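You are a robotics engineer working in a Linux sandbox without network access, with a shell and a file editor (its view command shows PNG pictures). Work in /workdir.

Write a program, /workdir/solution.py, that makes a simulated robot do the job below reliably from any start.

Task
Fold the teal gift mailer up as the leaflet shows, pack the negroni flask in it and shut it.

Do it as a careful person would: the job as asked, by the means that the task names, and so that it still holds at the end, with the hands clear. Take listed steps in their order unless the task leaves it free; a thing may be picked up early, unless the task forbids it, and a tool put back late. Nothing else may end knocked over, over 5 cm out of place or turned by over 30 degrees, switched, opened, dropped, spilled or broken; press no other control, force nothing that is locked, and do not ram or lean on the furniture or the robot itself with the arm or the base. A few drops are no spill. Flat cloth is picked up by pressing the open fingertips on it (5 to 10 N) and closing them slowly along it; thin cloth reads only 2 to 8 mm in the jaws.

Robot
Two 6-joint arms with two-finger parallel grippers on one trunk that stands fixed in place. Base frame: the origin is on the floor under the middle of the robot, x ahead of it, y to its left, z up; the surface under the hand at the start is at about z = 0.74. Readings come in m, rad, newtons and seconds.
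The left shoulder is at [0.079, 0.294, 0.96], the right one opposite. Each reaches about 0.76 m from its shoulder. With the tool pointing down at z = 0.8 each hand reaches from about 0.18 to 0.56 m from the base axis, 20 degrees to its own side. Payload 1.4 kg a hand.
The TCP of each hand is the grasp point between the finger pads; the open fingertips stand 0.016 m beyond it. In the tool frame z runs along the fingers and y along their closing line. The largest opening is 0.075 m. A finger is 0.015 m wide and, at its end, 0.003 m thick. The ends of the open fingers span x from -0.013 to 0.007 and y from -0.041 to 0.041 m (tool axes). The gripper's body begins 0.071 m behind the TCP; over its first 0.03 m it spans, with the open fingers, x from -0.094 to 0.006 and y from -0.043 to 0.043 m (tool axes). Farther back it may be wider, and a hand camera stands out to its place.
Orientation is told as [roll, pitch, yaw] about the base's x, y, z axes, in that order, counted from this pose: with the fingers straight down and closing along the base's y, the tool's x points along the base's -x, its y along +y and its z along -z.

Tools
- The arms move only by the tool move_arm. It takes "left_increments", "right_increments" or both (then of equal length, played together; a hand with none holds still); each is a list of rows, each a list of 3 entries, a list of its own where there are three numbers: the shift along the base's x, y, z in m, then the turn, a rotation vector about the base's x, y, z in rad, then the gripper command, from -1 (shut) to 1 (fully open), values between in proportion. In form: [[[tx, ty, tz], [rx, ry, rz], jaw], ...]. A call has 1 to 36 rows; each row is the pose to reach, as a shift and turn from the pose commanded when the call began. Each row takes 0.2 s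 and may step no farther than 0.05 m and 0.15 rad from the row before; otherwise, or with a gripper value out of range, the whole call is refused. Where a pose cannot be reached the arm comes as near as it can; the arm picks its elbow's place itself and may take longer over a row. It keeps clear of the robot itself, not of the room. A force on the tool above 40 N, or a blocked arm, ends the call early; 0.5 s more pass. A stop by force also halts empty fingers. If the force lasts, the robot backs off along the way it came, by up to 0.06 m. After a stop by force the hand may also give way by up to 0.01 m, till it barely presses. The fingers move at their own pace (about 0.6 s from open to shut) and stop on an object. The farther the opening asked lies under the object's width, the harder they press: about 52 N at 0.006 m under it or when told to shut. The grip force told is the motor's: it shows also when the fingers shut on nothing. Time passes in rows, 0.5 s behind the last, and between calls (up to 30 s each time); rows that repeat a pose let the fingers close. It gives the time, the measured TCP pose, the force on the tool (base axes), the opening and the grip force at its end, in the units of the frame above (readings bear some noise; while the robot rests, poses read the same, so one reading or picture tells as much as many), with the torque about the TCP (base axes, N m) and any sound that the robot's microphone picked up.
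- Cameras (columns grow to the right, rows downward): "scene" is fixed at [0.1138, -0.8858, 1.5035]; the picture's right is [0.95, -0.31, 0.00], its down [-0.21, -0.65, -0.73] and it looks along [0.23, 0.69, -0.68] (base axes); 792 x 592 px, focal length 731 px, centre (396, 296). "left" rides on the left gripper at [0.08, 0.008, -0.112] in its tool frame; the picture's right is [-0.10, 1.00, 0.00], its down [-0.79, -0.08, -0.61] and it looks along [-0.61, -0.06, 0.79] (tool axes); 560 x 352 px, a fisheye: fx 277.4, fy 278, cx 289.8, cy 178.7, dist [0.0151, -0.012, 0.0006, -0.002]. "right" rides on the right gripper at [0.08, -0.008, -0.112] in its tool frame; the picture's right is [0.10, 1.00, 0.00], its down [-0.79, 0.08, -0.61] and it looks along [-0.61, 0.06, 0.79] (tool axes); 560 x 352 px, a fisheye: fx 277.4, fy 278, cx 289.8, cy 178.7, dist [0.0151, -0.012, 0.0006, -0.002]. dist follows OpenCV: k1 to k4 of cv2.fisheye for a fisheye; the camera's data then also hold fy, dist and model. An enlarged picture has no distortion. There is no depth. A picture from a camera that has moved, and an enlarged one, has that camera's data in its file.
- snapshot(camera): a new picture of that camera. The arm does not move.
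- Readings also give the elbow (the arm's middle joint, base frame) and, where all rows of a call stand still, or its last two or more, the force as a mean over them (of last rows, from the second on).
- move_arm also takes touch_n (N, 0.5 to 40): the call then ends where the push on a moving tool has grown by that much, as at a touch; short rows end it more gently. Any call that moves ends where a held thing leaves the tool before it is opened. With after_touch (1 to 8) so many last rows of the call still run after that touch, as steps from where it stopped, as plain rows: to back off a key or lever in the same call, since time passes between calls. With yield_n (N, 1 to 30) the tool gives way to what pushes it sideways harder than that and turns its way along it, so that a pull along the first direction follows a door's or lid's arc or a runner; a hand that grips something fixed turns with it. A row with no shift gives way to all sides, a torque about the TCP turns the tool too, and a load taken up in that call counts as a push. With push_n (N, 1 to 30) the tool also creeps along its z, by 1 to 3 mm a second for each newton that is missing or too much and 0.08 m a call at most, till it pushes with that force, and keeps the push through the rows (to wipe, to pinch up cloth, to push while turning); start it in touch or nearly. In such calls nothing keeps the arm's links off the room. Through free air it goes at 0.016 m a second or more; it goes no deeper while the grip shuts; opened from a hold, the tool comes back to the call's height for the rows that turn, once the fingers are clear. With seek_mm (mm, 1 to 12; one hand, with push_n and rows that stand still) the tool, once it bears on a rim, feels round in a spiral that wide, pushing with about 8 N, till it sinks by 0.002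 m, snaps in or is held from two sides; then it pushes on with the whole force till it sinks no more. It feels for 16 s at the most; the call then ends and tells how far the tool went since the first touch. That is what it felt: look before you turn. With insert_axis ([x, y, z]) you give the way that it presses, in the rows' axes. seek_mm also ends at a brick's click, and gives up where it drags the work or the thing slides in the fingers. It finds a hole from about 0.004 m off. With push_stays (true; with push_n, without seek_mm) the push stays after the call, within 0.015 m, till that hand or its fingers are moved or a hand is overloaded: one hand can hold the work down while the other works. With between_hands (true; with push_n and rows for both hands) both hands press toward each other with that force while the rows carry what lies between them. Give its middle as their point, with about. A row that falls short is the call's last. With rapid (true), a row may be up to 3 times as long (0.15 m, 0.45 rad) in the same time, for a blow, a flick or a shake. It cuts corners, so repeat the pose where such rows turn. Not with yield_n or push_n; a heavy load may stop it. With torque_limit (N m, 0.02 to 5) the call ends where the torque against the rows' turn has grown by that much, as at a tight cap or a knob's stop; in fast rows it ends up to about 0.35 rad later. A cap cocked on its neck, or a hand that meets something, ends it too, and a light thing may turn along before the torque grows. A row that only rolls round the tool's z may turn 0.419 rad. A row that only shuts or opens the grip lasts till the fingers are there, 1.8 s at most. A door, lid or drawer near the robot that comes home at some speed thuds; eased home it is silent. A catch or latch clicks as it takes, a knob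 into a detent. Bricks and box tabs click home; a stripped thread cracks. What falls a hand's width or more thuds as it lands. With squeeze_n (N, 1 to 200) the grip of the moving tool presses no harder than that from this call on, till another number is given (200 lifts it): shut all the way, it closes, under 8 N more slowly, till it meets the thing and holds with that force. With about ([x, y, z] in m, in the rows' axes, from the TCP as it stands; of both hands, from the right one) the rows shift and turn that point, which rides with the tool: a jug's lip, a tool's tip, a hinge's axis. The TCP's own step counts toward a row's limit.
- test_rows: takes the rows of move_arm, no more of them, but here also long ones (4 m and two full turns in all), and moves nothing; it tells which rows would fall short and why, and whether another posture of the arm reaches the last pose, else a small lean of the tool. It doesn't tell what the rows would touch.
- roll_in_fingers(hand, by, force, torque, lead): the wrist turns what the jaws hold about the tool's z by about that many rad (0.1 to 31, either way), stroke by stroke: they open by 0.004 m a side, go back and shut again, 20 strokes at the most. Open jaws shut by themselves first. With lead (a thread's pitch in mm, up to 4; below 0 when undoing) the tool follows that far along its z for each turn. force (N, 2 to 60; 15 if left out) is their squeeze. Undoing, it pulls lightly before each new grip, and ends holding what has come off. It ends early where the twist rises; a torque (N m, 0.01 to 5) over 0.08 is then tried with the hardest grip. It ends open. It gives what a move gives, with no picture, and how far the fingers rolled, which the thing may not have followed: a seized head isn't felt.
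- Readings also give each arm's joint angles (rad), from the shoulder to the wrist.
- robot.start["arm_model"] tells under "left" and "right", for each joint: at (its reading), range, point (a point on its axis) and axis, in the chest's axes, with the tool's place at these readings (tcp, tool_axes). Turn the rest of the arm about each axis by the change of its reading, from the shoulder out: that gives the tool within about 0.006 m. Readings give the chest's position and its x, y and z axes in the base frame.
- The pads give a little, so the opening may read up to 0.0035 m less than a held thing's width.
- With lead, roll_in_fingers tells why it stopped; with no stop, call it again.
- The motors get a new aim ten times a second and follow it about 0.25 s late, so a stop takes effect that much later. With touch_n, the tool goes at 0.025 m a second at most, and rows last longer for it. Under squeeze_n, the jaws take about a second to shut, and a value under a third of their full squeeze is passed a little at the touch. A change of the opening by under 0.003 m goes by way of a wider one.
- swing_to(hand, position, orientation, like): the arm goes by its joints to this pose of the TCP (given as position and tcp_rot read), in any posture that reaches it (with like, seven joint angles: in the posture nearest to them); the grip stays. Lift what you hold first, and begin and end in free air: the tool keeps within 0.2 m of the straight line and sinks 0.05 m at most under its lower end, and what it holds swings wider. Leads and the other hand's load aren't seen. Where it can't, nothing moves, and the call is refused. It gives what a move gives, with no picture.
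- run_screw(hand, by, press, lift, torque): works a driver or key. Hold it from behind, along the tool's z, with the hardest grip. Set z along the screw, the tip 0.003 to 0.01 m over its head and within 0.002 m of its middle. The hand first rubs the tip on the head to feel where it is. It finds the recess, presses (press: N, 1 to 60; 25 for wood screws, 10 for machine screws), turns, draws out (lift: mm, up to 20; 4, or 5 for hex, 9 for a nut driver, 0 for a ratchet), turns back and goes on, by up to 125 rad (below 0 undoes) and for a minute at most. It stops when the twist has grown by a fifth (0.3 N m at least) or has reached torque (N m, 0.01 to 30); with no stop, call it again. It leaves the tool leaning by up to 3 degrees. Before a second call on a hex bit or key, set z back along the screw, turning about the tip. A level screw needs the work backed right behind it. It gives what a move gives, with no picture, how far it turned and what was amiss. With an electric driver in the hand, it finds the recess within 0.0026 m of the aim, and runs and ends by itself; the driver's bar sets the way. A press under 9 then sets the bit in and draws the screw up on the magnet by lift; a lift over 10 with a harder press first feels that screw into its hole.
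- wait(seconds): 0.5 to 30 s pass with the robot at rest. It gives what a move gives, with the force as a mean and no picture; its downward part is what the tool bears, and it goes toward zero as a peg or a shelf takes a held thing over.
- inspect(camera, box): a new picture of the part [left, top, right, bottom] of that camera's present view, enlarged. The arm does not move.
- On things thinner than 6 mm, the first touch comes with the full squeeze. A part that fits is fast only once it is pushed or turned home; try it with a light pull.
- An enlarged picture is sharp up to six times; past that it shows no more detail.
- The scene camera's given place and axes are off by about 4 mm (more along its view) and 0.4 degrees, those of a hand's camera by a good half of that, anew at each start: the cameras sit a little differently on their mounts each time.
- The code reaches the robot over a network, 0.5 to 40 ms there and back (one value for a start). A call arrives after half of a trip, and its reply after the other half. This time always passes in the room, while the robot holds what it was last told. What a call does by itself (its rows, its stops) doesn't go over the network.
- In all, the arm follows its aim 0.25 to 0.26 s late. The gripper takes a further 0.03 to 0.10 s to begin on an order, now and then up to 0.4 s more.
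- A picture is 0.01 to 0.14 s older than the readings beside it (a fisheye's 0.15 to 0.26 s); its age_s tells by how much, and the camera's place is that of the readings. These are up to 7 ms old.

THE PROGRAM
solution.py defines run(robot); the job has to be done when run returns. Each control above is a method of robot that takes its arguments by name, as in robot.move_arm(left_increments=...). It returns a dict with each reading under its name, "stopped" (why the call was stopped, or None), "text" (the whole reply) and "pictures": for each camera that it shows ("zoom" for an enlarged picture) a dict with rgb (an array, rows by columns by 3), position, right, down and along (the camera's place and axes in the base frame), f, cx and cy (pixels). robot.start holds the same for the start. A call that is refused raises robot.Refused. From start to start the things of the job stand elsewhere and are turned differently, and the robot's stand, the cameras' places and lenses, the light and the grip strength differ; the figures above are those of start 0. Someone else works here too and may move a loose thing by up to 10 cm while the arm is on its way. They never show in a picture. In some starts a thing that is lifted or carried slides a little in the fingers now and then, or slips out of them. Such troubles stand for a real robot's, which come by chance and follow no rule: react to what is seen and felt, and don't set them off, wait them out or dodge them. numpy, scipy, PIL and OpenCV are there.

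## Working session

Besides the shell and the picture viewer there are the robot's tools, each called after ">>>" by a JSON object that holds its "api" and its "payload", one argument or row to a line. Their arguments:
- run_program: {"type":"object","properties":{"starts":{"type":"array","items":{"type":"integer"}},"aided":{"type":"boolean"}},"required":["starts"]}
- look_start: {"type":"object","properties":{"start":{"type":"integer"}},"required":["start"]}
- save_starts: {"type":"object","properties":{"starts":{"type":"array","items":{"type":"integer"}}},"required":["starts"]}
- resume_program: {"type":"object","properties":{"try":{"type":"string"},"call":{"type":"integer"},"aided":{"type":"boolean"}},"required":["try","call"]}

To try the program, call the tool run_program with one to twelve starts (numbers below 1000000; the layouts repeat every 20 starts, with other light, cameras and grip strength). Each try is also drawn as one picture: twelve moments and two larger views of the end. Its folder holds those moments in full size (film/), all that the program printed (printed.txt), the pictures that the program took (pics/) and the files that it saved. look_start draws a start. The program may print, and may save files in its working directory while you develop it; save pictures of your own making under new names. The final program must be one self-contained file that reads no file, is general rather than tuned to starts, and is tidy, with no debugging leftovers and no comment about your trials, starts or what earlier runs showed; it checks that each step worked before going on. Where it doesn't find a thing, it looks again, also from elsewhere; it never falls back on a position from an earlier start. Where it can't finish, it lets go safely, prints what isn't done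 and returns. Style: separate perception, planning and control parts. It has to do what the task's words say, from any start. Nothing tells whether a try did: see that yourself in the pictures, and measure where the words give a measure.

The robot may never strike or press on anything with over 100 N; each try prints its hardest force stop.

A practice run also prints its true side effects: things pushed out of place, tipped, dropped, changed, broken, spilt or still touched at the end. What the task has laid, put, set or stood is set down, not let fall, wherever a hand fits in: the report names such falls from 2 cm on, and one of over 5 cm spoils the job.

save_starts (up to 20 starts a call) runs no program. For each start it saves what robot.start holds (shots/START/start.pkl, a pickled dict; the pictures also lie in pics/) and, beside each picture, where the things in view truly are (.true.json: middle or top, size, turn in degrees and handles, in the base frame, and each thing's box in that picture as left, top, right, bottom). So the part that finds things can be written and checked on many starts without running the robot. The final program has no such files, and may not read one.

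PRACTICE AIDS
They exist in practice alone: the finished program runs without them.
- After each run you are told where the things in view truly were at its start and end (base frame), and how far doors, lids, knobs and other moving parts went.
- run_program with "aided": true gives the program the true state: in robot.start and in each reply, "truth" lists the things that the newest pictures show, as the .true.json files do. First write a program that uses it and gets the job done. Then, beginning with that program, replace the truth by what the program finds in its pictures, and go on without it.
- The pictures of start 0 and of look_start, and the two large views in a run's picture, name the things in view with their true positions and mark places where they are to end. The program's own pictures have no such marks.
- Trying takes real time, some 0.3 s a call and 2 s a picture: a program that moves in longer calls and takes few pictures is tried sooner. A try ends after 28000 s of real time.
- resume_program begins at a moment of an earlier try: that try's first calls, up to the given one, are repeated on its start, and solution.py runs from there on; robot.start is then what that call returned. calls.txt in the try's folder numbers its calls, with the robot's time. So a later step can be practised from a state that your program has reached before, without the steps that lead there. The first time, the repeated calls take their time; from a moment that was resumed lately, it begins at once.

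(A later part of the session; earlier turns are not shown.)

View /workdir/pics/rect.png

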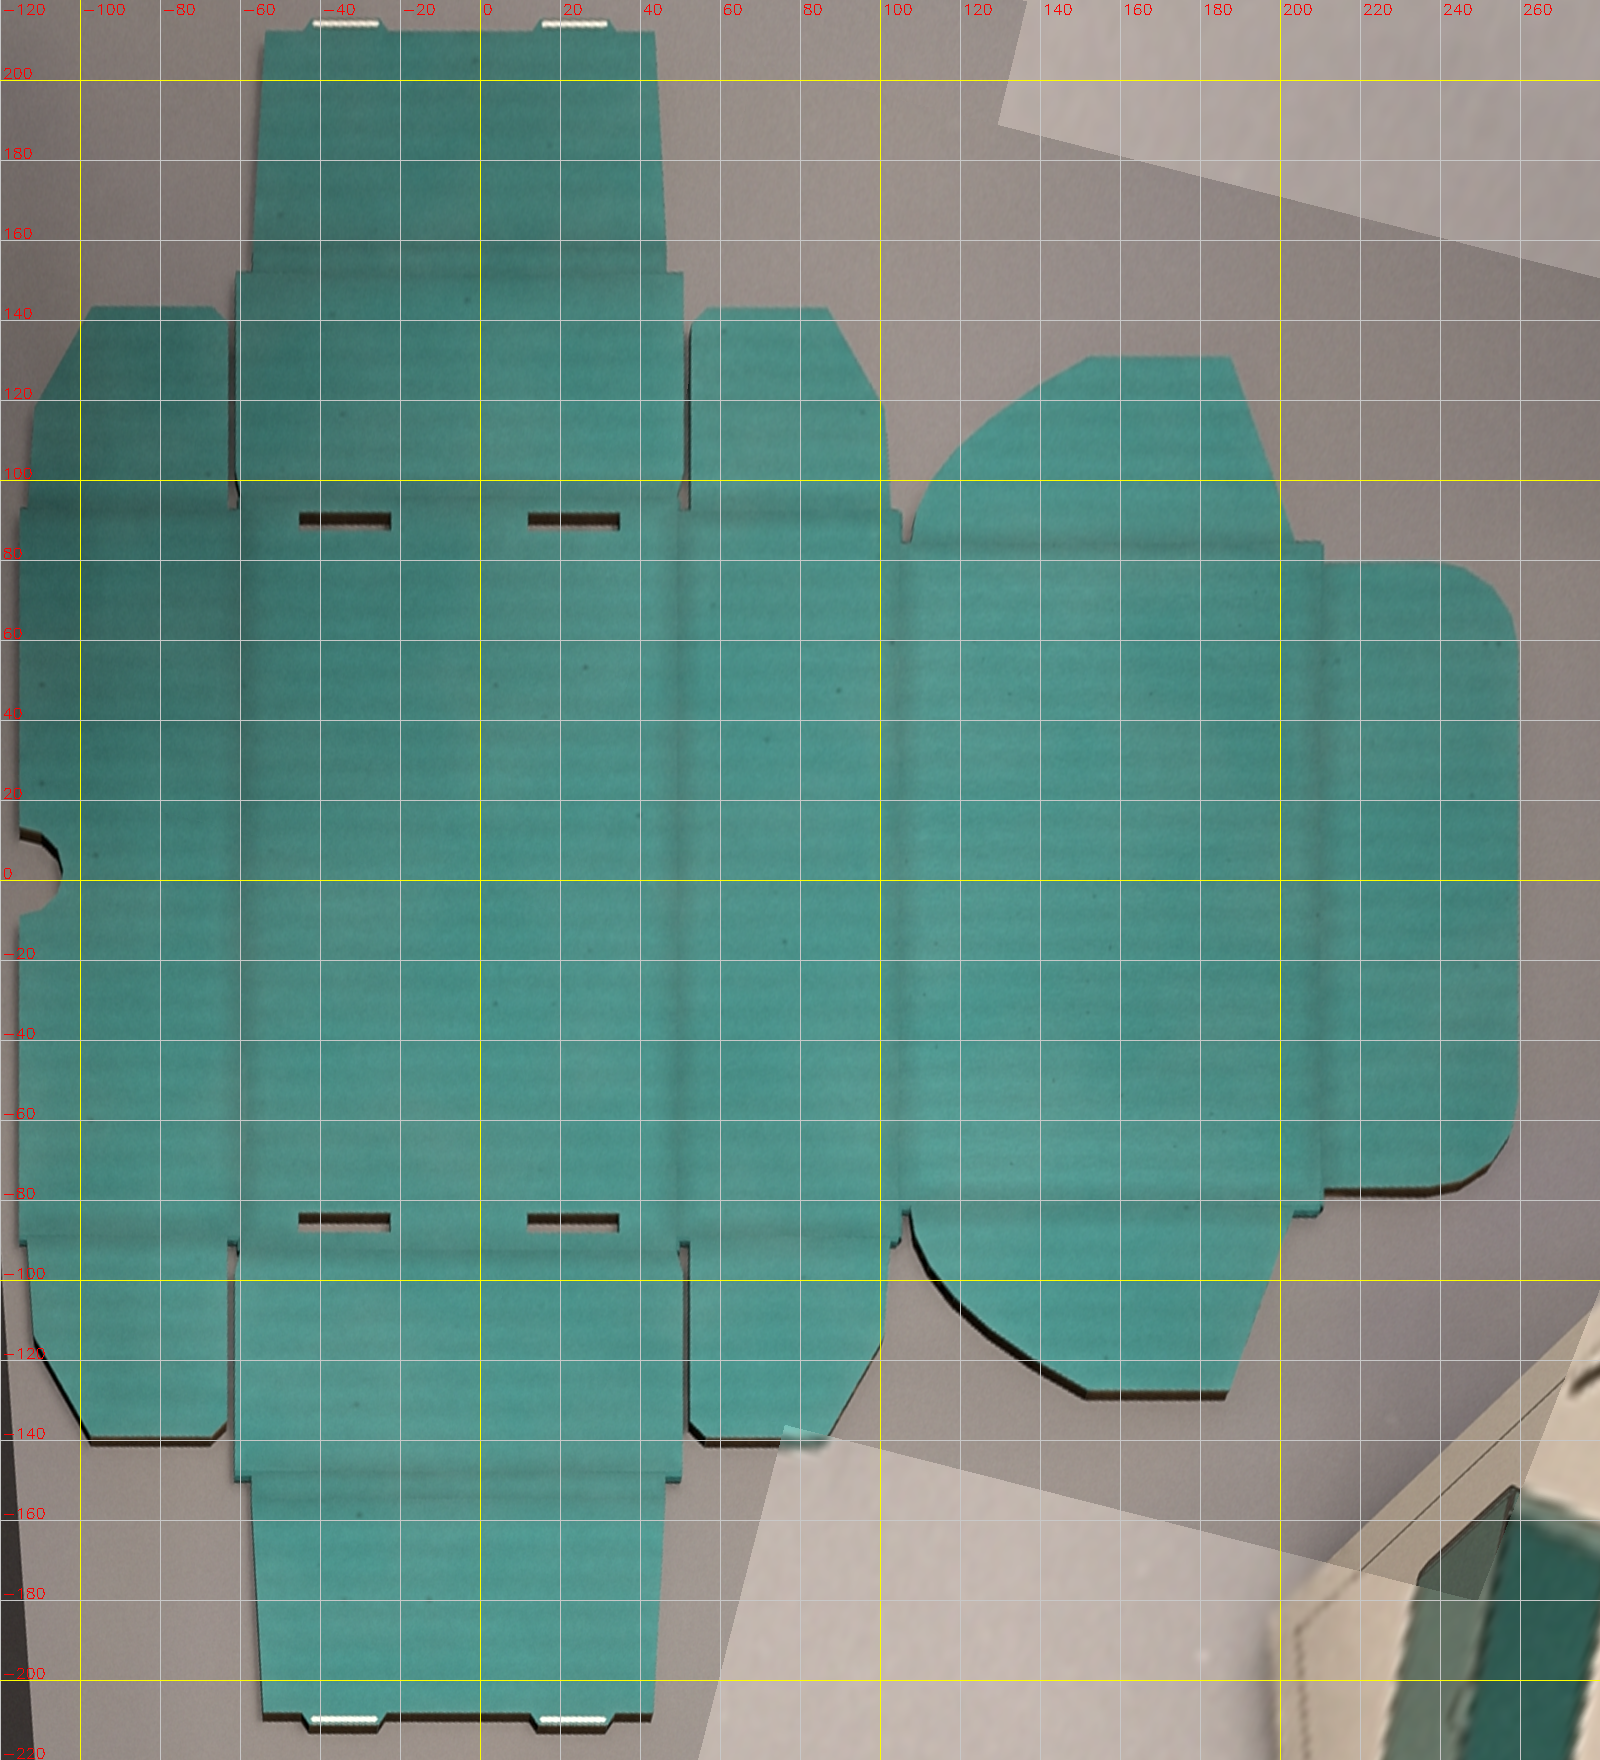

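```bash
cd /workdir; ls; wc -l src/*; cat src/10_geom.py src/20_arm.py
```

```text
__pycache__
a1.py
a2.py
a3.py
a4.py
a5.py
a6.py
a7.py
build.sh
cal1.pkl
dry.py
geo.py
montage.py
pics
rect.py
runs
shots
show.sh
solution.py
src
start0
t1.py
t2.py
   83 src/10_geom.py
  168 src/20_arm.py
   92 src/30_card.py
  154 src/40_see.py
  174 src/60_ctl.py
   31 src/base0.py
   64 src/card0.py
   39 src/dev.py
   31 src/e1.py
   34 src/e2.py
   22 src/e3.py
   18 src/e4.py
   20 src/e5.py
   32 src/x.py
  962 total
import pickle
import time

import cv2
import numpy as np
from scipy.spatial import ConvexHull
from scipy.spatial.transform import Rotation

# =============================================================================
# Geometry
# =============================================================================

MM = 0.001
DEG = np.pi / 180
TABLE_Z = 0.74
LEFT, RIGHT = 1, -1
SIDES = (LEFT, RIGHT)
NAME = {LEFT: "left", RIGHT: "right"}
DOWN = np.diag([-1.0, 1.0, -1.0])


class Failed(Exception):
    """A step could not be done."""


def rotv(vector):
    return cv2.Rodrigues(np.asarray(vector, float))[0]


def logr(matrix):
    return Rotation.from_matrix(matrix).as_rotvec()


def pose(rotation, position):
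    out = np.eye(4)
    out[:3, :3] = rotation
    out[:3, 3] = position
    return out


def shift(x, y, z):
    return pose(np.eye(3), (x, y, z))


def inv(frame):
    return pose(frame[:3, :3].T, -frame[:3, :3].T @ frame[:3, 3])


def apply(frame, points):
    return np.asarray(points) @ frame[:3, :3].T + frame[:3, 3]


def delta(six):
    return pose(rotv(six[3:]), six[:3])


def undelta(frame):
    return np.r_[frame[:3, 3], logr(frame[:3, :3])]


def gap(goal, now):
    """Shift and turn, in base axes, that lead from one pose to another."""
    return np.r_[goal[:3, 3] - now[:3, 3], logr(goal[:3, :3] @ now[:3, :3].T)]


def blend(a, b, part):
    step = gap(b, a) * part
    return pose(rotv(step[3:]) @ a[:3, :3], a[:3, 3] + step[:3])


def on_table(place):
    """Frame of a thing that lies on the table at (x, y, yaw)."""
    return pose(rotv((0, 0, place[2])), (place[0], place[1], TABLE_Z))


def wrap(angle, period=2 * np.pi):
    return (angle + period / 2) % period - period / 2


def cross(a, b):
    return a[..., [1, 2, 0]] * b[..., [2, 0, 1]] - a[..., [2, 0, 1]] * b[..., [1, 2, 0]]


# =============================================================================
# Model of an arm and its hand
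# =============================================================================

TIP = shift(0, 0, 0.016)
REAL_JOINTS = [0, 1, 3, 4, 5, 6]


class ArmModel:
    """Kinematics as read from the motors, and as corrected by the cameras.

    The correction holds: joint zeros (6), sag of the joints under gravity (6),
    seat of the arm (6) and seat of the hand's camera (6).
    """

    SPREAD = np.r_[[0.02, 0.03, 0.03, 0.05, 0.05, 0.05], [1e-5, 0.002, 0.003, 0.02, 0.02, 0.02],
                   [0.012] * 3, [0.025] * 3, [0.002] * 3, [0.004] * 3]

    def __init__(self, start, side):
        given = start["arm_model"][NAME[side]]
        chest = pose(np.array(start["chest axes"]).T, start["chest position"])
        self.side = side
        self.rest = np.array(given["at"])[REAL_JOINTS]
        self.low, self.high = np.array(given["range"])[REAL_JOINTS].T
        self.points = apply(chest, given["point"])[REAL_JOINTS]
        axes = np.array(given["axis"])[REAL_JOINTS] @ chest[:3, :3].T
        self.axes = axes / np.linalg.norm(axes, axis=1)[:, None]
        self.tool = pose(rotv(logr(chest[:3, :3] @ np.array(given["tool_axes"]).T)),
                         apply(chest, given["tcp"]))
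        self.mount = inv(read_pose(start, side)) @ camera_pose(start["pictures"][NAME[side]])
        self.correction = np.zeros(len(self.SPREAD))

    def chain(self, joints):
        """Read TCP pose, and each joint's axis and a point on it."""
        turn, offset = np.eye(3), np.zeros(3)
        axes, points = np.empty((6, 3)), np.empty((6, 3))
        for i, angle in enumerate(joints - self.rest):
            axes[i] = turn @ self.axes[i]
            points[i] = turn @ self.points[i] + offset
            turn = turn @ rotv(self.axes[i] * angle)
            offset = points[i] - turn @ self.points[i]
        return pose(turn, offset) @ self.tool, axes, points

    def read_tcp(self, joints):
        return self.chain(joints)[0]

    def jacobian(self, joints):
        tcp, axes, points = self.chain(joints)
        return np.vstack([cross(axes, (tcp @ TIP)[:3, 3] - points).T, axes.T])

    def tip(self, joints, correction=None):
        """Where the end of the shut fingers truly is."""
        fix = self.correction if correction is None else correction
        tcp, axes, points = self.chain(joints)
        load = -10 * cross(axes, apply(tcp, (-0.044, 0, -0.13)) - points)[:, 2]
        seat = shift(*self.points[0])
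        return (seat @ delta(fix[12:18]) @ inv(seat)
                @ self.read_tcp(joints + fix[:6] + fix[6:12] * load) @ TIP)

    def camera(self, joints, correction=None):
        fix = self.correction if correction is None else correction
        return self.tip(joints, fix) @ inv(TIP) @ self.mount @ delta(fix[18:])

    def solve(self, goal, seed=None, forward=None):
        """Joint angles that bring the fingertips to the goal, or None."""
        forward = forward or self.tip
        if seed is None:
            way = goal[:3, 3] - self.points[0]
            swing = -self.side * np.arctan2(way[1], way[0])
            yaw = np.arctan2(-goal[0, 1] - goal[1, 0], goal[1, 1] - goal[0, 0])
            seed = [swing, 0.6, 1.6, 0.9, np.pi / 2, wrap(swing + self.side * yaw)]
        joints = np.array(seed, float)
        for _ in range(30):
            miss = gap(goal, forward(joints))
            if np.abs(miss).max() < 2e-5:
                return joints
            jac = self.jacobian(joints)
            step = jac.T @ np.linalg.solve(jac @ jac.T + 1e-5 * np.eye(6), miss)
            joints += step * min(1, 0.4 / np.abs(step).max())
        return None

    def room(self, joints):
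        """Distance (rad) from the joints' ends and from a stretched elbow."""
        if joints is None:
            return -1.0
        return min((joints - self.low).min(), (self.high - joints).min(), joints[2] - 0.4)


def read_pose(reply, side):
    turn = Rotation.from_euler("xyz", reply[NAME[side] + "_tcp_rot"]).as_matrix()
    return pose(turn @ DOWN, reply[NAME[side] + "_position"])


def camera_pose(picture):
    axes = np.array([picture["right"], picture["down"], picture["along"]]).T
    return pose(rotv(logr(axes)), picture["position"])


class Solid:
    """A convex body, with points spread along its edges."""

    def __init__(self, corners, spacing=0.004):
        self.corners = np.array(corners, float)
        hull = ConvexHull(self.corners)
        self.planes = np.unique(hull.equations.round(6), axis=0)
        points = [self.corners]
        for face, neighbours in enumerate(hull.neighbors):
            for skip, other in enumerate(neighbours):
                if other > face and hull.equations[face, :3] @ hull.equations[other, :3] < 0.999:
                    a, b = self.corners[np.delete(hull.simplices[face], skip)]
                    points.append(np.linspace(a, b, int(np.linalg.norm(b - a) / spacing) + 2)[1:-1])
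        self.points = np.vstack(points)
        self.middle = self.corners.mean(0)
        self.radius = np.linalg.norm(self.corners - self.middle, axis=1).max()

    def distance(self, points):
        return (points @ self.planes[:, :3].T + self.planes[:, 3]).max(1)

    def hides(self, eye, points, margin=0.0):
        """Which of the lines from the eye to the points pass through the body."""
        start = self.planes[:, :3] @ eye + self.planes[:, 3] - margin
        rate = (points - eye) @ self.planes[:, :3].T + 1e-12
        at = -start / rate
        return np.where(rate < 0, at, 0).max(1) < np.where(rate > 0, at, 1).min(1)


def loft(*sections, spacing=0.004):
    """Solid through rectangles (z, x0, x1, y0, y1), given in mm."""
    return Solid([np.array([x, y, z]) * MM for z, x0, x1, y0, y1 in sections
                  for x in (x0, x1) for y in (y0, y1)], spacing)


FINGER_SECTIONS = [(0, -7, 6, 0, 3), (-25, -26, 7, 0, 6.5), (-58, -50, 8, 1.5, 15),
                   (-75, -94, 8, 2.5, 20), (-85, -94, 8, 3, 21)]
FINGER = {s: [loft(*[(z, x0, x1, s * y0, s * y1) for z, x0, x1, y0, y1 in pair])
              for pair in zip(FINGER_SECTIONS, FINGER_SECTIONS[1:])] for s in SIDES}
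HAND_BODY = {
    "rail": loft((-85, -98, 12, -50, 50), (-112, -98, 12, -50, 50), spacing=0.008),
    "motor": loft((-112, -90, -14, -30, 30), (-220, -76, -12, -32, 32), spacing=0.008),
    "camera": loft((-113, 64, 100, -21, 21), (-150, 64, 100, -21, 21), spacing=0.008),
    "bracket": loft((-125, -14, 70, -12, 12), (-150, -14, 70, -12, 12), spacing=0.008)}
FULL_OPENING = 0.075


def hand_solids(tip, opening):
    """The parts of a hand: name -> (solid, frame)."""
    parts = {name: (solid, tip) for name, solid in HAND_BODY.items()}
    for s in SIDES:
        for i, solid in enumerate(FINGER[s]):
            parts["finger", s, i] = (solid, tip @ shift(0, s * opening / 2, 0))
    return parts


def clearances(these, those, within=0.02):
    """Distances of the pairs of parts that are near each other."""
    found = {}
    for name, (a, at_a) in these.items():
        middle, back = apply(at_a, a.middle), inv(at_a)
        for other, (b, at_b) in those.items():
            if np.linalg.norm(middle - apply(at_b, b.middle)) < a.radius + b.radius + within:
                b_in_a = back @ at_b
                distance = min(a.distance(apply(b_in_a, b.points)).min(),
                               b.distance(apply(inv(b_in_a), a.points)).min())
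                if distance < within:
                    found[name, other] = distance
    return found
```

```bash
cd /workdir; cat src/30_card.py src/40_see.py
```

```text
# =============================================================================
# Model of the mailer
#
# Its frame lies under the middle of its floor: u toward the lid, v to the left.
# =============================================================================

THICK = 0.0026


class Panel:
    """A stiff piece of the blank; outline and hinge are in mm, as it lies flat."""

    def __init__(self, parent, hinge, axis, outline):
        self.parent = parent
        self.hinge = np.r_[np.array(hinge) * MM, THICK / 2]
        self.axis = np.r_[axis, 0.0]
        if cv2.contourArea(np.float32(outline), True) < 0:
            outline = outline[::-1]
        self.outline = np.array(outline) * MM
        self.solid = Solid([(u, v, z) for u, v in self.outline for z in (0, THICK)])

    def covers(self, point):
        return cv2.pointPolygonTest(np.float32(self.outline / MM), tuple(point / MM), False) >= 0


def make_panels():
    def mirrored(half):
        return half + [(u, -v) for u, v in half[::-1]]

    panels = {
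        "floor": Panel(None, (0, 0), (1, 0), mirrored([(-54, 93.2), (54, 93.2)])),
        "front": Panel("floor", (-54, 0), (0, 1), mirrored(
            [(-99, 0.1), (-100.4, 5.2), (-104.2, 9.1), (-109.6, 10.5), (-109.6, 90.8), (-54, 90.8)])),
        "back": Panel("floor", (54, 0), (0, -1), mirrored([(54, 90.8), (109, 90.8)])),
        "lid": Panel("back", (109, 0), (0, -1), mirrored([(109, 83.3), (215, 83.3)])),
        "flap": Panel("lid", (213.5, 0), (0, -1), mirrored(
            [(213.5, 78.1), (244, 78.1), (251.3, 76), (258.3, 71.6), (262.6, 64.6), (264.7, 57)]))}
    ear = [(57.7, 90), (57.7, 137), (61.5, 141), (92, 141), (105.6, 117), (108, 90)]
    beside = [
        ("front ear", "front", 90, [(-u, v) for u, v in ear]),
        ("back ear", "back", 90, ear),
        ("wing", "lid", 82, [(113, 82), (114.3, 90), (117.7, 98), (125, 107.2), (138, 117.5),
                             (157.5, 129), (192.5, 129), (209.3, 82)]),
        ("outer", "floor", 93.2, [(-54.5, 93.2), (-55.8, 99), (-55.8, 149.8), (55.8, 149.8),
                                  (55.8, 99), (54.5, 93.2)]),
        ("top", "outer", 148.3, [(-51.8, 148.3), (-51.5, 155.2), (51.5, 155.2), (51.8, 148.3)]),
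        ("inner", "top", 155.2, [(-51.5, 155.2), (-48.7, 209.8), (-39, 209.8), (-37, 212.8),
                                 (-20, 212.8), (-18, 209.8), (18, 209.8), (20, 212.8), (37, 212.8),
                                 (39, 209.8), (48.7, 209.8), (51.5, 155.2)])]
    for s in SIDES:
        for name, parent, hinge, outline in beside:
            panels[name, s] = Panel(parent if parent in panels else (parent, s), (0, s * hinge),
                                    (s, 0), [(u, s * v) for u, v in outline])
    return panels


PANELS = make_panels()


def panel_frames(folds, frame=np.eye(4)):
    """Where each panel lies when the creases are folded by these angles (degrees)."""
    frames = {}
    for name, panel in PANELS.items():
        turn = rotv(panel.axis * folds.get(name, 0.0) * DEG)
        frames[name] = frames.get(panel.parent, frame) @ pose(turn, panel.hinge - turn @ panel.hinge)
    return frames


def card_solids(folds, frame):
    return {name: (PANELS[name].solid, at) for name, at in panel_frames(folds, frame).items()}


def edge_samples(panel, spacing=0.004):
    """Points along a panel's outline, each with the way out of the panel."""
    for a, b in zip(panel.outline, np.roll(panel.outline, -1, 0)):
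        length = np.linalg.norm(b - a)
        if length > 0.006 and max(abs(a[1]), abs(b[1])) < 0.211:
            count = int(length / spacing)
            for part in (np.arange(count) + 0.5) / count:
                yield a + part * (b - a), np.array([b[1] - a[1], a[0] - b[0]]) / length


def flat_outline():
    rim = [(np.r_[point, THICK], np.r_[out, 0]) for panel in PANELS.values()
           for point, out in edge_samples(panel)
           if not any(other.covers(point + 0.006 * out) for other in PANELS.values())]
    return np.array([point for point, _ in rim]), np.array([out for _, out in rim])


RIM, RIM_OUT = flat_outline()


# =============================================================================
# Perception
# =============================================================================

class View:
    """A picture with its lens; side is the hand that took it, or 0 for the scene camera."""

    def __init__(self, picture, side, joints=None):
        self.picture, self.side, self.joints = picture, side, joints
        self.rgb = np.asarray(picture["rgb"], np.float32)
        self.height, self.width = self.rgb.shape[:2]

    def project(self, points):
        """Pixels of points given in the camera's frame."""
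        lens = self.picture
        if lens.get("model") == "fisheye":
            off = np.hypot(points[:, 0], points[:, 1]) + 1e-12
            angle = np.arctan2(off, points[:, 2])
            gain = angle * np.polyval(np.r_[lens["dist"][::-1], 1], np.minimum(angle, 1.4) ** 2) / off
        else:
            gain = 1 / np.maximum(points[:, 2], 1e-3)
        return np.c_[points[:, 0] * gain * lens["f"] + lens["cx"] - 0.5,
                     points[:, 1] * gain * lens.get("fy", lens["f"]) + lens["cy"] - 0.5]

    def shows(self, pixels, border=4):
        return ((pixels > border) & (pixels < np.array([self.width, self.height]) - 1 - border)).all(-1)

    def colours(self, pixels):
        pixels = np.float32(pixels)
        return cv2.remap(self.rgb, pixels[..., 0], pixels[..., 1], cv2.INTER_LINEAR,
                         borderMode=cv2.BORDER_REPLICATE)

    def edge_normals(self, points, along, out):
        """Pixels of points on edges, and the unit ways across the edges."""
        pixels = self.project(points)
        tangent = self.project(points + 1e-4 * along) - pixels
        normals = np.c_[tangent[:, 1], -tangent[:, 0]] / (np.linalg.norm(tangent, axis=1)[:, None] + 1e-12)
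        outward = ((self.project(points + 1e-4 * out) - pixels) * normals).sum(1)
        return pixels, normals * np.where(outward < 0, -1, 1)[:, None]


def tealness(rgb):
    return (rgb[..., 1] + rgb[..., 2]) / 2 - rgb[..., 0]


def is_teal(rgb):
    return (tealness(rgb) > 0.22 * rgb[..., 1] + 4) & (rgb[..., 1] > 0.85 * rgb[..., 2])


def peaks(strength, steps):
    """Index, place and height of the highest value in each row."""
    rows = np.arange(len(strength))
    best = strength.argmax(1).clip(1, len(steps) - 2)
    a, b, c = (strength[rows, best + i] for i in (-1, 0, 1))
    fine = (0.5 * (a - c) / np.minimum(a - 2 * b + c, -1e-6)).clip(-1, 1)
    return best, steps[best] + fine * (steps[1] - steps[0]), b


def slopes(function, at, step=1e-6):
    """A vector function's value and its Jacobian."""
    value = function(at)
    return value, np.array([function(at + step * unit) - value for unit in np.eye(len(at))]).T / step


def fit_blank(view, blank, reaches=(30, 20, 10, 5, 3, 3)):
    """Fit the flat blank's frame, as the camera sees it, to the rim of the teal.

    Gives the frame and the information that the picture holds on it, or None.
    """
    for reach in reaches:
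        turn = blank[:3, :3].T
        pixels, normals = view.edge_normals(apply(blank, RIM), RIM_OUT[:, [1, 0, 2]] * (-1, 1, 0) @ turn,
                                            RIM_OUT @ turn)
        steps = np.arange(-reach - 8, reach + 8.1, 0.5)
        strip = view.colours(pixels[:, None] + normals[:, None] * steps[:, None])
        teal, light = cv2.GaussianBlur(tealness(strip), (7, 1), 1.4), strip.mean(2)
        best, offset, height = peaks((np.roll(teal, 2, 1) - np.roll(teal, -2, 1))[:, 16:-16], steps[16:-16])
        found, rows = pixels + normals * offset[:, None], np.arange(len(RIM))
        good = (height > 12) & (light[rows, best + 32] > 0.7 * light[rows, best + 8]) & view.shows(found)
        if good.sum() < 50:
            return None
        for turn in range(6):
            miss, jac = slopes(lambda x: ((view.project(apply(blank @ delta(x), RIM[good])) - found[good])
                                          * normals[good]).sum(1), np.zeros(6))
            weight = 1 / (1 + (miss / max(reach / 6 if turn > 1 else reach, 0.4)) ** 2)
            information = jac.T @ (jac * weight[:, None]) + np.diag([1e4] * 3 + [1e2] * 3)
            blank = blank @ delta(-np.linalg.solve(information, jac.T @ (weight * miss)))
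    close = np.abs(miss) < 0.8
    return (blank, information) if close.sum() > 60 and close.mean() > 0.75 else None


class Calibration:
    """Finds where the arms and cameras truly are, from views of the flat blank."""

    SCENE_SPREAD = np.r_[0.004, 0.004, 0.008, [0.006] * 3]
    ARM_PLAY = np.r_[[0.0006] * 3, [0.0025] * 3]

    def __init__(self, arms, scene_picture):
        self.arms = arms
        self.scene_given = camera_pose(scene_picture)
        self.scene_correction = np.zeros(6)
        self.sightings = []
        self.places = []

    def camera(self, view):
        if view.side:
            return self.arms[view.side].camera(view.joints)
        return self.scene_given @ delta(self.scene_correction)

    def new_place(self, place):
        """The views that follow show the blank at a place of its own."""
        self.places.append(np.array(place, float))

    def add(self, view):
        fit = fit_blank(view, inv(self.camera(view)) @ on_table(self.places[-1]))
        if fit is None:
            return False
        blank, information = fit
        doubt = np.linalg.inv(information)
        if view.side:
            tcp = inv(blank) @ inv(self.arms[view.side].mount)
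            carry = slopes(lambda x: undelta(tcp @ delta(x) @ inv(tcp)), np.zeros(6))[1] * self.ARM_PLAY
            doubt = doubt + carry @ carry.T
        self.sightings.append((view.side, view.joints, len(self.places) - 1, inv(blank),
                               np.linalg.cholesky(np.linalg.inv(doubt)).T))
        return True

    def solve(self):
        size = len(ArmModel.SPREAD)
        slots = {LEFT: np.arange(size), RIGHT: size + np.arange(size), 0: 2 * size + np.arange(6)}
        state = np.concatenate([self.arms[LEFT].correction, self.arms[RIGHT].correction,
                                self.scene_correction, *self.places])
        prior = np.r_[ArmModel.SPREAD, ArmModel.SPREAD, self.SCENE_SPREAD, [10.0] * 3 * len(self.places)] ** -2
        for turn in range(4):
            normal, pull, scores = np.diag(prior), prior * state, []
            for side, joints, place, seen, whiten in self.sightings:
                def misfit(x):
                    eye = self.arms[side].camera(joints, x[:-3]) if side else self.scene_given @ delta(x[:-3])
                    return whiten @ undelta(seen @ inv(eye) @ on_table(x[-3:]))

                used = np.r_[slots[side], 2 * size + 6 + 3 * place + np.arange(3)]
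                miss, jac = slopes(misfit, state[used])
                weight = 1 / (1 + miss @ miss / 40) if turn else 1
                normal[np.ix_(used, used)] += weight * jac.T @ jac
                pull[used] += weight * jac.T @ miss
                scores.append(miss @ miss)
            state = state - np.linalg.solve(normal, pull)
        for side in SIDES:
            self.arms[side].correction = state[slots[side]]
        self.scene_correction = state[slots[0]]
        self.places = list(state[2 * size + 6:].reshape(-1, 3))
        return scores
```

```bash
cd /workdir; cat src/60_ctl.py src/dev.py src/x.py src/e5.py; cat build.sh dry.py show.sh
```

```text
# =============================================================================
# Control
# =============================================================================

class Aim:
    """A fingertip pose, the jaws' opening and the force to bear on the work there."""

    def __init__(self, tip, opening=0.0, force=(0, 0, 0), joints=None):
        self.tip, self.opening, self.joints = tip, opening, joints
        self.force = np.array(force, float)


class Servo:
    """Turns aims into commands for one arm, allowing for its softness and friction."""

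    STIFFNESS = np.array([250.0, 300, 250, 28, 23, 6])
    FRICTION = np.array([0.1, 0.3, 0.3, 0.55, 0.55, 0.65]) * DEG

    def __init__(self, model, start):
        self.model, self.side = model, model.side
        self.joints = model.rest
        self.read(start)
        self.command = read_pose(start, self.side)
        self.wanted = self.joints
        self.opening, self.force = FULL_OPENING, np.zeros(3)
        self.sliding = np.zeros(6)
        self.lag = np.c_[self.FRICTION, np.zeros(6)]
        self.lag_doubt = np.array([np.diag([0.25 * DEG, 0.5 * DEG]) ** 2] * 6)

    def read(self, reply):
        name = NAME[self.side]
        rough = np.array(reply[name + "_joint angles"])[REAL_JOINTS]
        fine = self.model.solve(read_pose(reply, self.side), rough, self.model.read_tcp)
        self.joints = rough if fine is None else fine
        self.read_opening = reply[name + "_opening"]

    def tip(self):
        return self.model.tip(self.joints)

    def aim(self):
        return Aim(self.model.tip(self.wanted), self.opening, self.force, self.wanted)

    def commands(self, aims):
        """The TCP poses to command for a run of aims."""
        poses, last = [], self.joints
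        for aim in aims:
            self.sliding = np.clip(self.sliding + (aim.joints - last) / (0.1 * DEG), -1, 1)
            torque = self.model.jacobian(aim.joints)[:3].T @ aim.force
            joints = aim.joints + torque / self.STIFFNESS + self.lag[:, 0] * self.sliding + self.lag[:, 1]
            self.sent = np.clip(joints, self.model.low + 0.01, self.model.high - 0.01)
            poses.append(self.model.read_tcp(self.sent))
            last = aim.joints
        self.wanted, self.opening, self.force = aims[-1].joints, aims[-1].opening, aims[-1].force
        return poses

    def learn(self):
        """Update friction and bias from where a move through free air came to rest."""
        for i in np.flatnonzero(np.abs(self.sliding) == 1):
            row = np.array([self.sliding[i], 1.0])
            gain = self.lag_doubt[i] @ row / (row @ self.lag_doubt[i] @ row + (0.25 * DEG) ** 2)
            surprise = self.sent[i] - self.joints[i] - row @ self.lag[i]
            self.lag[i] += gain * np.clip(surprise, -DEG, DEG)
            self.lag_doubt[i] += np.diag([0, 0.04 * DEG]) ** 2 - np.outer(gain, row @ self.lag_doubt[i])

    def resync(self, reply):
        self.command = read_pose(reply, self.side)
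        self.wanted, self.force = self.joints, np.zeros(3)


class Motion:
    """Plays paths of aims on one arm or on both together."""

    ROW_TIME = 0.2

    def __init__(self, robot, arms):
        self.robot = robot
        self.servos = {s: Servo(arms[s], robot.start) for s in SIDES}
        self.reply = robot.start

    def play(self, rows):
        """Run one aim a row; rows maps a side to its aims, with their joints solved."""
        count = max(len(aims) for aims in rows.values())
        rows = {s: aims + aims[-1:] * (count - len(aims)) for s, aims in rows.items()}
        poses = {s: [self.servos[s].command] + self.servos[s].commands(aims) for s, aims in rows.items()}
        steps = []
        for i in range(count):
            gaps = np.array([gap(poses[s][i + 1], poses[s][i]) for s in rows])
            parts = 1 + int(max(np.linalg.norm(gaps[:, :3], axis=1).max() / 0.049,
                                np.linalg.norm(gaps[:, 3:], axis=1).max() / 0.148))
            steps += [{s: (blend(poses[s][i], poses[s][i + 1], (k + 1) / parts), rows[s][i].opening)
                       for s in rows} for k in range(parts)]
        for first in range(0, len(steps), 36):
            chunk, call = steps[first:first + 36], {}
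            for s in rows:
                moves = [(gap(step[s][0], self.servos[s].command), step[s][1]) for step in chunk]
                call[NAME[s] + "_increments"] = [
                    [move[:3].tolist(), move[3:].tolist(), float(np.clip(2 * opening / FULL_OPENING - 1, -1, 1))]
                    for move, opening in moves]
            self.reply = self.robot.move_arm(**call)
            for s, servo in self.servos.items():
                servo.read(self.reply)
                if s in rows:
                    servo.command = chunk[-1][s][0]
            if self.reply["stopped"] or "out of reach" in self.reply["text"]:
                for s in rows:
                    self.servos[s].resync(self.reply)
                raise Failed("an arm was stopped on its way")

    def path(self, ways, speed=0.08, turn_speed=0.6):
        """Straight lines through aims; ways maps a side to its list of them."""
        last = {s: self.servos[s].aim() for s in ways}
        joints = {s: last[s].joints for s in ways}
        rows = {s: [] for s in ways}
        for leg in range(max(len(aims) for aims in ways.values())):
            goal = {s: aims[min(leg, len(aims) - 1)] for s, aims in ways.items()}
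            seconds = max(max(np.linalg.norm(gap(goal[s].tip, last[s].tip)[:3]) / speed,
                              np.linalg.norm(gap(goal[s].tip, last[s].tip)[3:]) / turn_speed,
                              np.linalg.norm(goal[s].force - last[s].force) / 20,
                              abs(goal[s].opening - last[s].opening) / 0.1) for s in ways)
            count = max(1, int(np.ceil(seconds / self.ROW_TIME - 0.2)))
            for s in ways:
                a, b, model = last[s], goal[s], self.servos[s].model
                for part in np.arange(1, count + 1) / count:
                    tip = blend(a.tip, b.tip, part)
                    joints[s] = model.solve(tip, joints[s])
                    if model.room(joints[s]) < 0:
                        raise Failed(f"the {NAME[s]} hand cannot reach its work")
                    rows[s].append(Aim(tip, a.opening + part * (b.opening - a.opening),
                                       a.force + part * (b.force - a.force), joints[s]))
            last = goal
        self.play(rows)

    def swing(self, goals):
        """Go through free air by the joints; goals maps a side to its aim."""
        ends, count = {}, 2
        for s, goal in goals.items():
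            servo = self.servos[s]
            ends[s] = servo.model.solve(goal.tip)
            if servo.model.room(ends[s]) < 0:
                raise Failed(f"the {NAME[s]} hand cannot reach its work")
            move = gap(goal.tip, servo.aim().tip)
            count = max(count, 2 + int(max(np.linalg.norm(move[:3]) / 0.04, np.linalg.norm(move[3:]) / 0.13,
                                           np.abs(ends[s] - servo.wanted).max() / 0.14)))
        parts = np.r_[np.arange(1, count) / (count - 0.8), 1]
        self.play({s: [Aim(None, goal.opening, joints=ends[s] * part + self.servos[s].wanted * (1 - part))
                       for part in parts] for s, goal in goals.items()})
        for s in goals:
            self.servos[s].learn()

    def look(self, *sides):
        """New views from these cameras, once the arms have come to rest."""
        time.sleep(0.4)
        return [self.view(s, self.robot.snapshot(camera=NAME.get(s, "scene"))) for s in sides]

    def view(self, side, reply):
        picture = reply["pictures"][NAME.get(side, "scene")]
        if not side:
            return View(picture, 0)
        servo = self.servos[side]
        joints = servo.model.solve(camera_pose(picture) @ inv(servo.model.mount), servo.joints,
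                                   servo.model.read_tcp)
        return View(picture, side, servo.joints if joints is None else joints)


def attitude(side, yaw=0.0, back=0.0, out=0.0):
    """A hand's axes in the mailer's frame, mirrored for the two sides.

    At yaw 0 the jaws close along v and the fingers' slanted edge faces the lid;
    yaw turns that edge toward the other hand. The wrist then leans toward the
    lid (back) and toward the hand's own side (out). All in degrees.
    """
    return rotv((-side * out * DEG, back * DEG, 0)) @ rotv((0, 0, -side * yaw * DEG)) @ DOWN


import faulthandler,sys,traceback
np.set_printoptions(precision=1,suppress=True,linewidth=220)
SHORT={'front wall':'front','back wall':'back','lid':'lid','tuck flap':'flap'}
for _s in SIDES:
    for a,b in(('front ear','front ear'),('back ear','back ear'),('lid wing','wing'),('outer wall','outer'),('wall top','top'),('inner wall','inner')): SHORT[NAME[_s]+' '+a]=(b,_s)
def nm(k): return k if isinstance(k,str) else ('L' if k[1]>0 else 'R')+k[0].replace('front ','f').replace('back ','b')
def ff(d): return ' '.join(f'{nm(k)}={v:.1f}' if abs(v)<10 else f'{nm(k)}={v:.0f}' for k,v in d.items() if abs(v)>0.35)
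class Dev:
    def __init__(s,robot,limit=1500):
        s.r=robot;s.start=robot.start;s.Refused=robot.Refused;s.t0=time.time();s.limit=limit;s.n=0;s.folds={};s.things={};s.log=[];s.f=open('dev.txt','w');s.t=0;s.fresh={}
        s.note(robot.start);s.arm()
    def arm(s): faulthandler.dump_traceback_later(400,exit=True,file=s.f)
    def p(s,*a): print(*a,file=s.f,flush=True)
    def note(s,o):
        s.fresh={}
        for t in o.get('truth') or []:
            s.things[t['name']]=t
            if t['name'][17:] in SHORT: s.fresh[SHORT[t['name'][17:]]]=t['now']
        s.folds.update(s.fresh);s.t=o.get('time',s.t)
    def place(s):
        m=s.things['teal gift mailer'];return np.r_[m['centre'][:2],(m['yaw']+90)*DEG]
    def __getattr__(s,name):
        def call(**k):
            if time.time()-s.t0>s.limit: raise SystemExit('dev time limit')
            s.arm();o=getattr(s.r,name)(**k);s.n+=1;s.note(o)
            t=[x for x in o['text'].split('\n') if not x.startswith(('left_','right_','chest','time','stops so','taken')) and 'allow a turn' not in x and 'its own' not in x]
            if t: s.p('  !!',s.n,name,t)
            return o
        return call
class _P(pickle.Pickler):
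    def persistent_id(s,o): return o.__name__ if isinstance(o,type) and globals().get(o.__name__) is o else ('DEV' if isinstance(o,Dev) else None)
def save_state(D,obj):
    _P(open(f'state_{D.n}.pkl','wb')).dump((obj,D.n,D.folds,D.things));D.p('== checkpoint',D.n)
def load_state(D,path):
    class U(pickle.Unpickler):
        def persistent_load(s,n): return D if n=='DEV' else globals()[n]
    import io,base64,zlib
    obj,D.n,D.folds,D.things=U(io.BytesIO(zlib.decompress(base64.b64decode(path))) if len(path)>300 else open(path,'rb')).load();return obj
STATE=None
def A(s,u,v,z,yaw=0,back=0,out=0,f=(0,0,0),o=0): return Aim(B@pose(attitude(s,yaw,back,out),np.array([u,s*v,z])*MM),o*MM,B[:3,:3]@(np.array(f)*[1,s,1]))
def rep(tag,ss=SIDES):
    x=''
    for s in ss:
        v=M.servos[s];x+=f" | {NAME[s][0]} {(inv(B)@v.tip())[:3,3]/MM} e{B[:3,:3].T@(v.tip()-v.aim().tip)[:3,3]/MM}"
        D.log.append((tag,s,v.sent,v.joints,v.wanted,v.sliding,M.reply[NAME[s]+'_wrist_force'],M.reply[NAME[s]+'_torque']))
    m=D.things['teal gift mailer'];D.p(' '.join(f"{D.n} {tag} {x} | {ff(D.fresh)} {m['centre']} {m['yaw']}".split()))
def zoom(u=0,v=0,w=130,z=40):
    v0=View(dict(LENS,rgb=np.zeros((1,1,3))),0);x,y=v0.project(apply(inv(C.camera(v0))@B,[[u*MM,v*MM,z*MM]]))[0]
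    D.inspect(camera='scene',box=[max(x-w,0),max(y-w*.75,0),min(x+w,792),min(y+w*.75,592)])
def keep(): save_state(D,(arms,C,M.servos,B,LENS))
def run(robot):
    global D,M,C,B,arms,LENS
    D=robot=Dev(robot)
    try:
        if STATE:
            M=Motion.__new__(Motion);M.robot=D;M.reply=D.start
            arms,C,M.servos,B,LENS=load_state(D,STATE)
        else:
            LENS={k:v for k,v in robot.start['pictures']['scene'].items() if k!='rgb'}
            arms={s:ArmModel(robot.start,s) for s in SIDES};M=Motion(robot,arms);C=Calibration(arms,robot.start['pictures']['scene'])
            C.new_place(D.place());B=on_table(D.place())
            for s in (0,1,-1): C.add(M.view(s,robot.start))
            C.solve()
            for a in [(90,110,150,0,0,10),(40,110,120,70,0,20),(-20,115,130,130,-10,15),(60,80,80,20,15,35),(80,90,90,-40,0,10),(20,115,90,40,-25,10)]:
                M.swing({s:A(s,*a) for s in SIDES})
                [C.add(v) for v in M.look(1,-1)];sc=C.solve()
            D.p(np.array(sc),C.places[-1]*1000,D.place()*1000)
            B=on_table(C.places[-1]);keep()
        experiment()
    except Failed: traceback.print_exc(limit=-4)
    pickle.dump(D.log,open('log.pkl','wb'))
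def experiment():
        global B
        D.snapshot(camera='scene');B0=B;T0=on_table(D.place());first=1
        for att,o,lead,f,sp in (((0,0,3),0,3,12,.04),((0,0,7),60,-29.8,12,.04),((0,0,3),0,3,17,.04),((0,0,3),0,3,8,.1),((0,0,3),0,3,12,.1),((0,0,-5),0,3,12,.04)):
            lift=(o/2)*np.sin(att[2]*DEG);z0={1:0,-1:0};B=on_table(D.place())@inv(T0)@B0
            def P(s,t,f=0,z=0,r=49): return A(s,-76,90+r*np.cos(t*DEG)+lead,z0[s]+z+lift+r*np.sin(t*DEG),*att,f=(0,-f*np.cos(t*DEG),-f*np.sin(t*DEG)),o=o)
            def go(L,sp=0.04): M.path({s:[P(s,*a) for a in L] for s in SIDES},sp)
            def now(s):
                p=(inv(B)@M.servos[s].tip())[:3,3]/MM;return 141-s*p[1]+lead,p[2]-lift-z0[s]
            def st(t): D.p(D.n,t,'(%.1f,%.1f) (%.1f,%.1f)'%(*now(1),*now(-1)),ff(D.fresh),D.things['teal gift mailer']['centre'],D.things['teal gift mailer']['yaw'])
            D.p('---',att,o,f,sp)
            try:
                if first: M.swing({s:P(s,0,0,25,55) for s in SIDES});first=0
                go([(0,0,25,55),(0,0,6,54),(0,0,-2.5,54)],0.06);st('touch');z0={s:now(s)[1] for s in SIDES}
                go([(0,0,-.3,44),(0,0,.3,40),(0,0,.7,38),(0,f,-2),(0,f,-2)]);st('seat')
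                go([(t,f,1) for t in ((8,16,24,32) if sp<.05 else (16,32))],sp);st('up')
                go([(32,0,0,62)]);st('off')
                go([(45,0,0,65),(60,0,0,60),(50,0,0,42),(25,0,0,42),(0,0,2,42),(0,0,2,42)],0.08);D.wait(seconds=2)
                go([(0,0,25,42)],0.1);st('flat')
            except Failed as e: D.p(e)
#!/bin/bash
# build.sh [-s run call] files...
cd /workdir; S=""
if [ "$1" = -s ]; then S=$(ls runs/$2*/state_$3.pkl); echo $S; shift 3; fi
cat src/[0-9]*.py src/dev.py "$@" > solution.py
[ -n "$S" ] && python3 -c "import base64,zlib;print('STATE=%r'%base64.b64encode(zlib.compress(open('$S','rb').read())).decode())" >> solution.py
python3 -m py_compile solution.py
import solution as S, os
from solution import *
os.makedirs('/tmp/dry',exist_ok=True)
st=pickle.load(open('shots/0/start.pkl','rb'));os.chdir('/tmp/dry')
PL={'plate':(loft((850,-90,152,-470,470),(895,-90,152,-470,470),spacing=0.02),np.eye(4))}
def play(self,rows):
    count=max(len(a) for a in rows.values());worst={};self.robot.n+=1
    for i in range(count):
        for s,a in rows.items():
            a=a[min(i,len(a)-1)];v=self.servos[s];v.joints=v.wanted=v.sent=a.joints;v.opening=v.read_opening=a.opening;v.force=a.force
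            r=v.model.room(a.joints)
            if r<0.06: worst['room',s]=min(worst.get(('room',s),1),r)
        H={s:hand_solids(v.tip(),v.opening) for s,v in self.servos.items()}
        c=clearances(H[1],H[-1],0.008)
        for s in rows:
            c.update(clearances(H[s],PL,0.008))
            for k,(so,at) in H[s].items():
                z=apply(at,so.corners)[:,2].min()-TABLE_Z
                if z<(-0.003 if k[-1]==0 else 0.006): c[k,'table']=z
        for k,d in c.items(): worst[k]=min(worst.get(k,1),d)
    if worst: print(self.robot.n,'line',[f.lineno for f in traceback.extract_stack() if f.name=='experiment'],[(k,round(float(d)*1000)) for k,d in sorted(worst.items(),key=lambda x:x[1])[:3]])
Motion.play=play;Motion.look=lambda s,*a:[]
S.zoom=S.rep=S.keep=lambda *a,**k:None
class R:
    start=st;Refused=KeyError
    def __getattr__(s,n): return lambda **k:dict(st,text='')
S.run(R());print('dry done')
#!/bin/bash
cd /workdir; date; R=$(ls -d runs/* | tail -1); cat $R/dev.txt; python3 montage.py pics/m.png ${1:-3} ${2:-480} $(ls $R/pics/*${4:-zoom}.png | tail -${3:-12})
```

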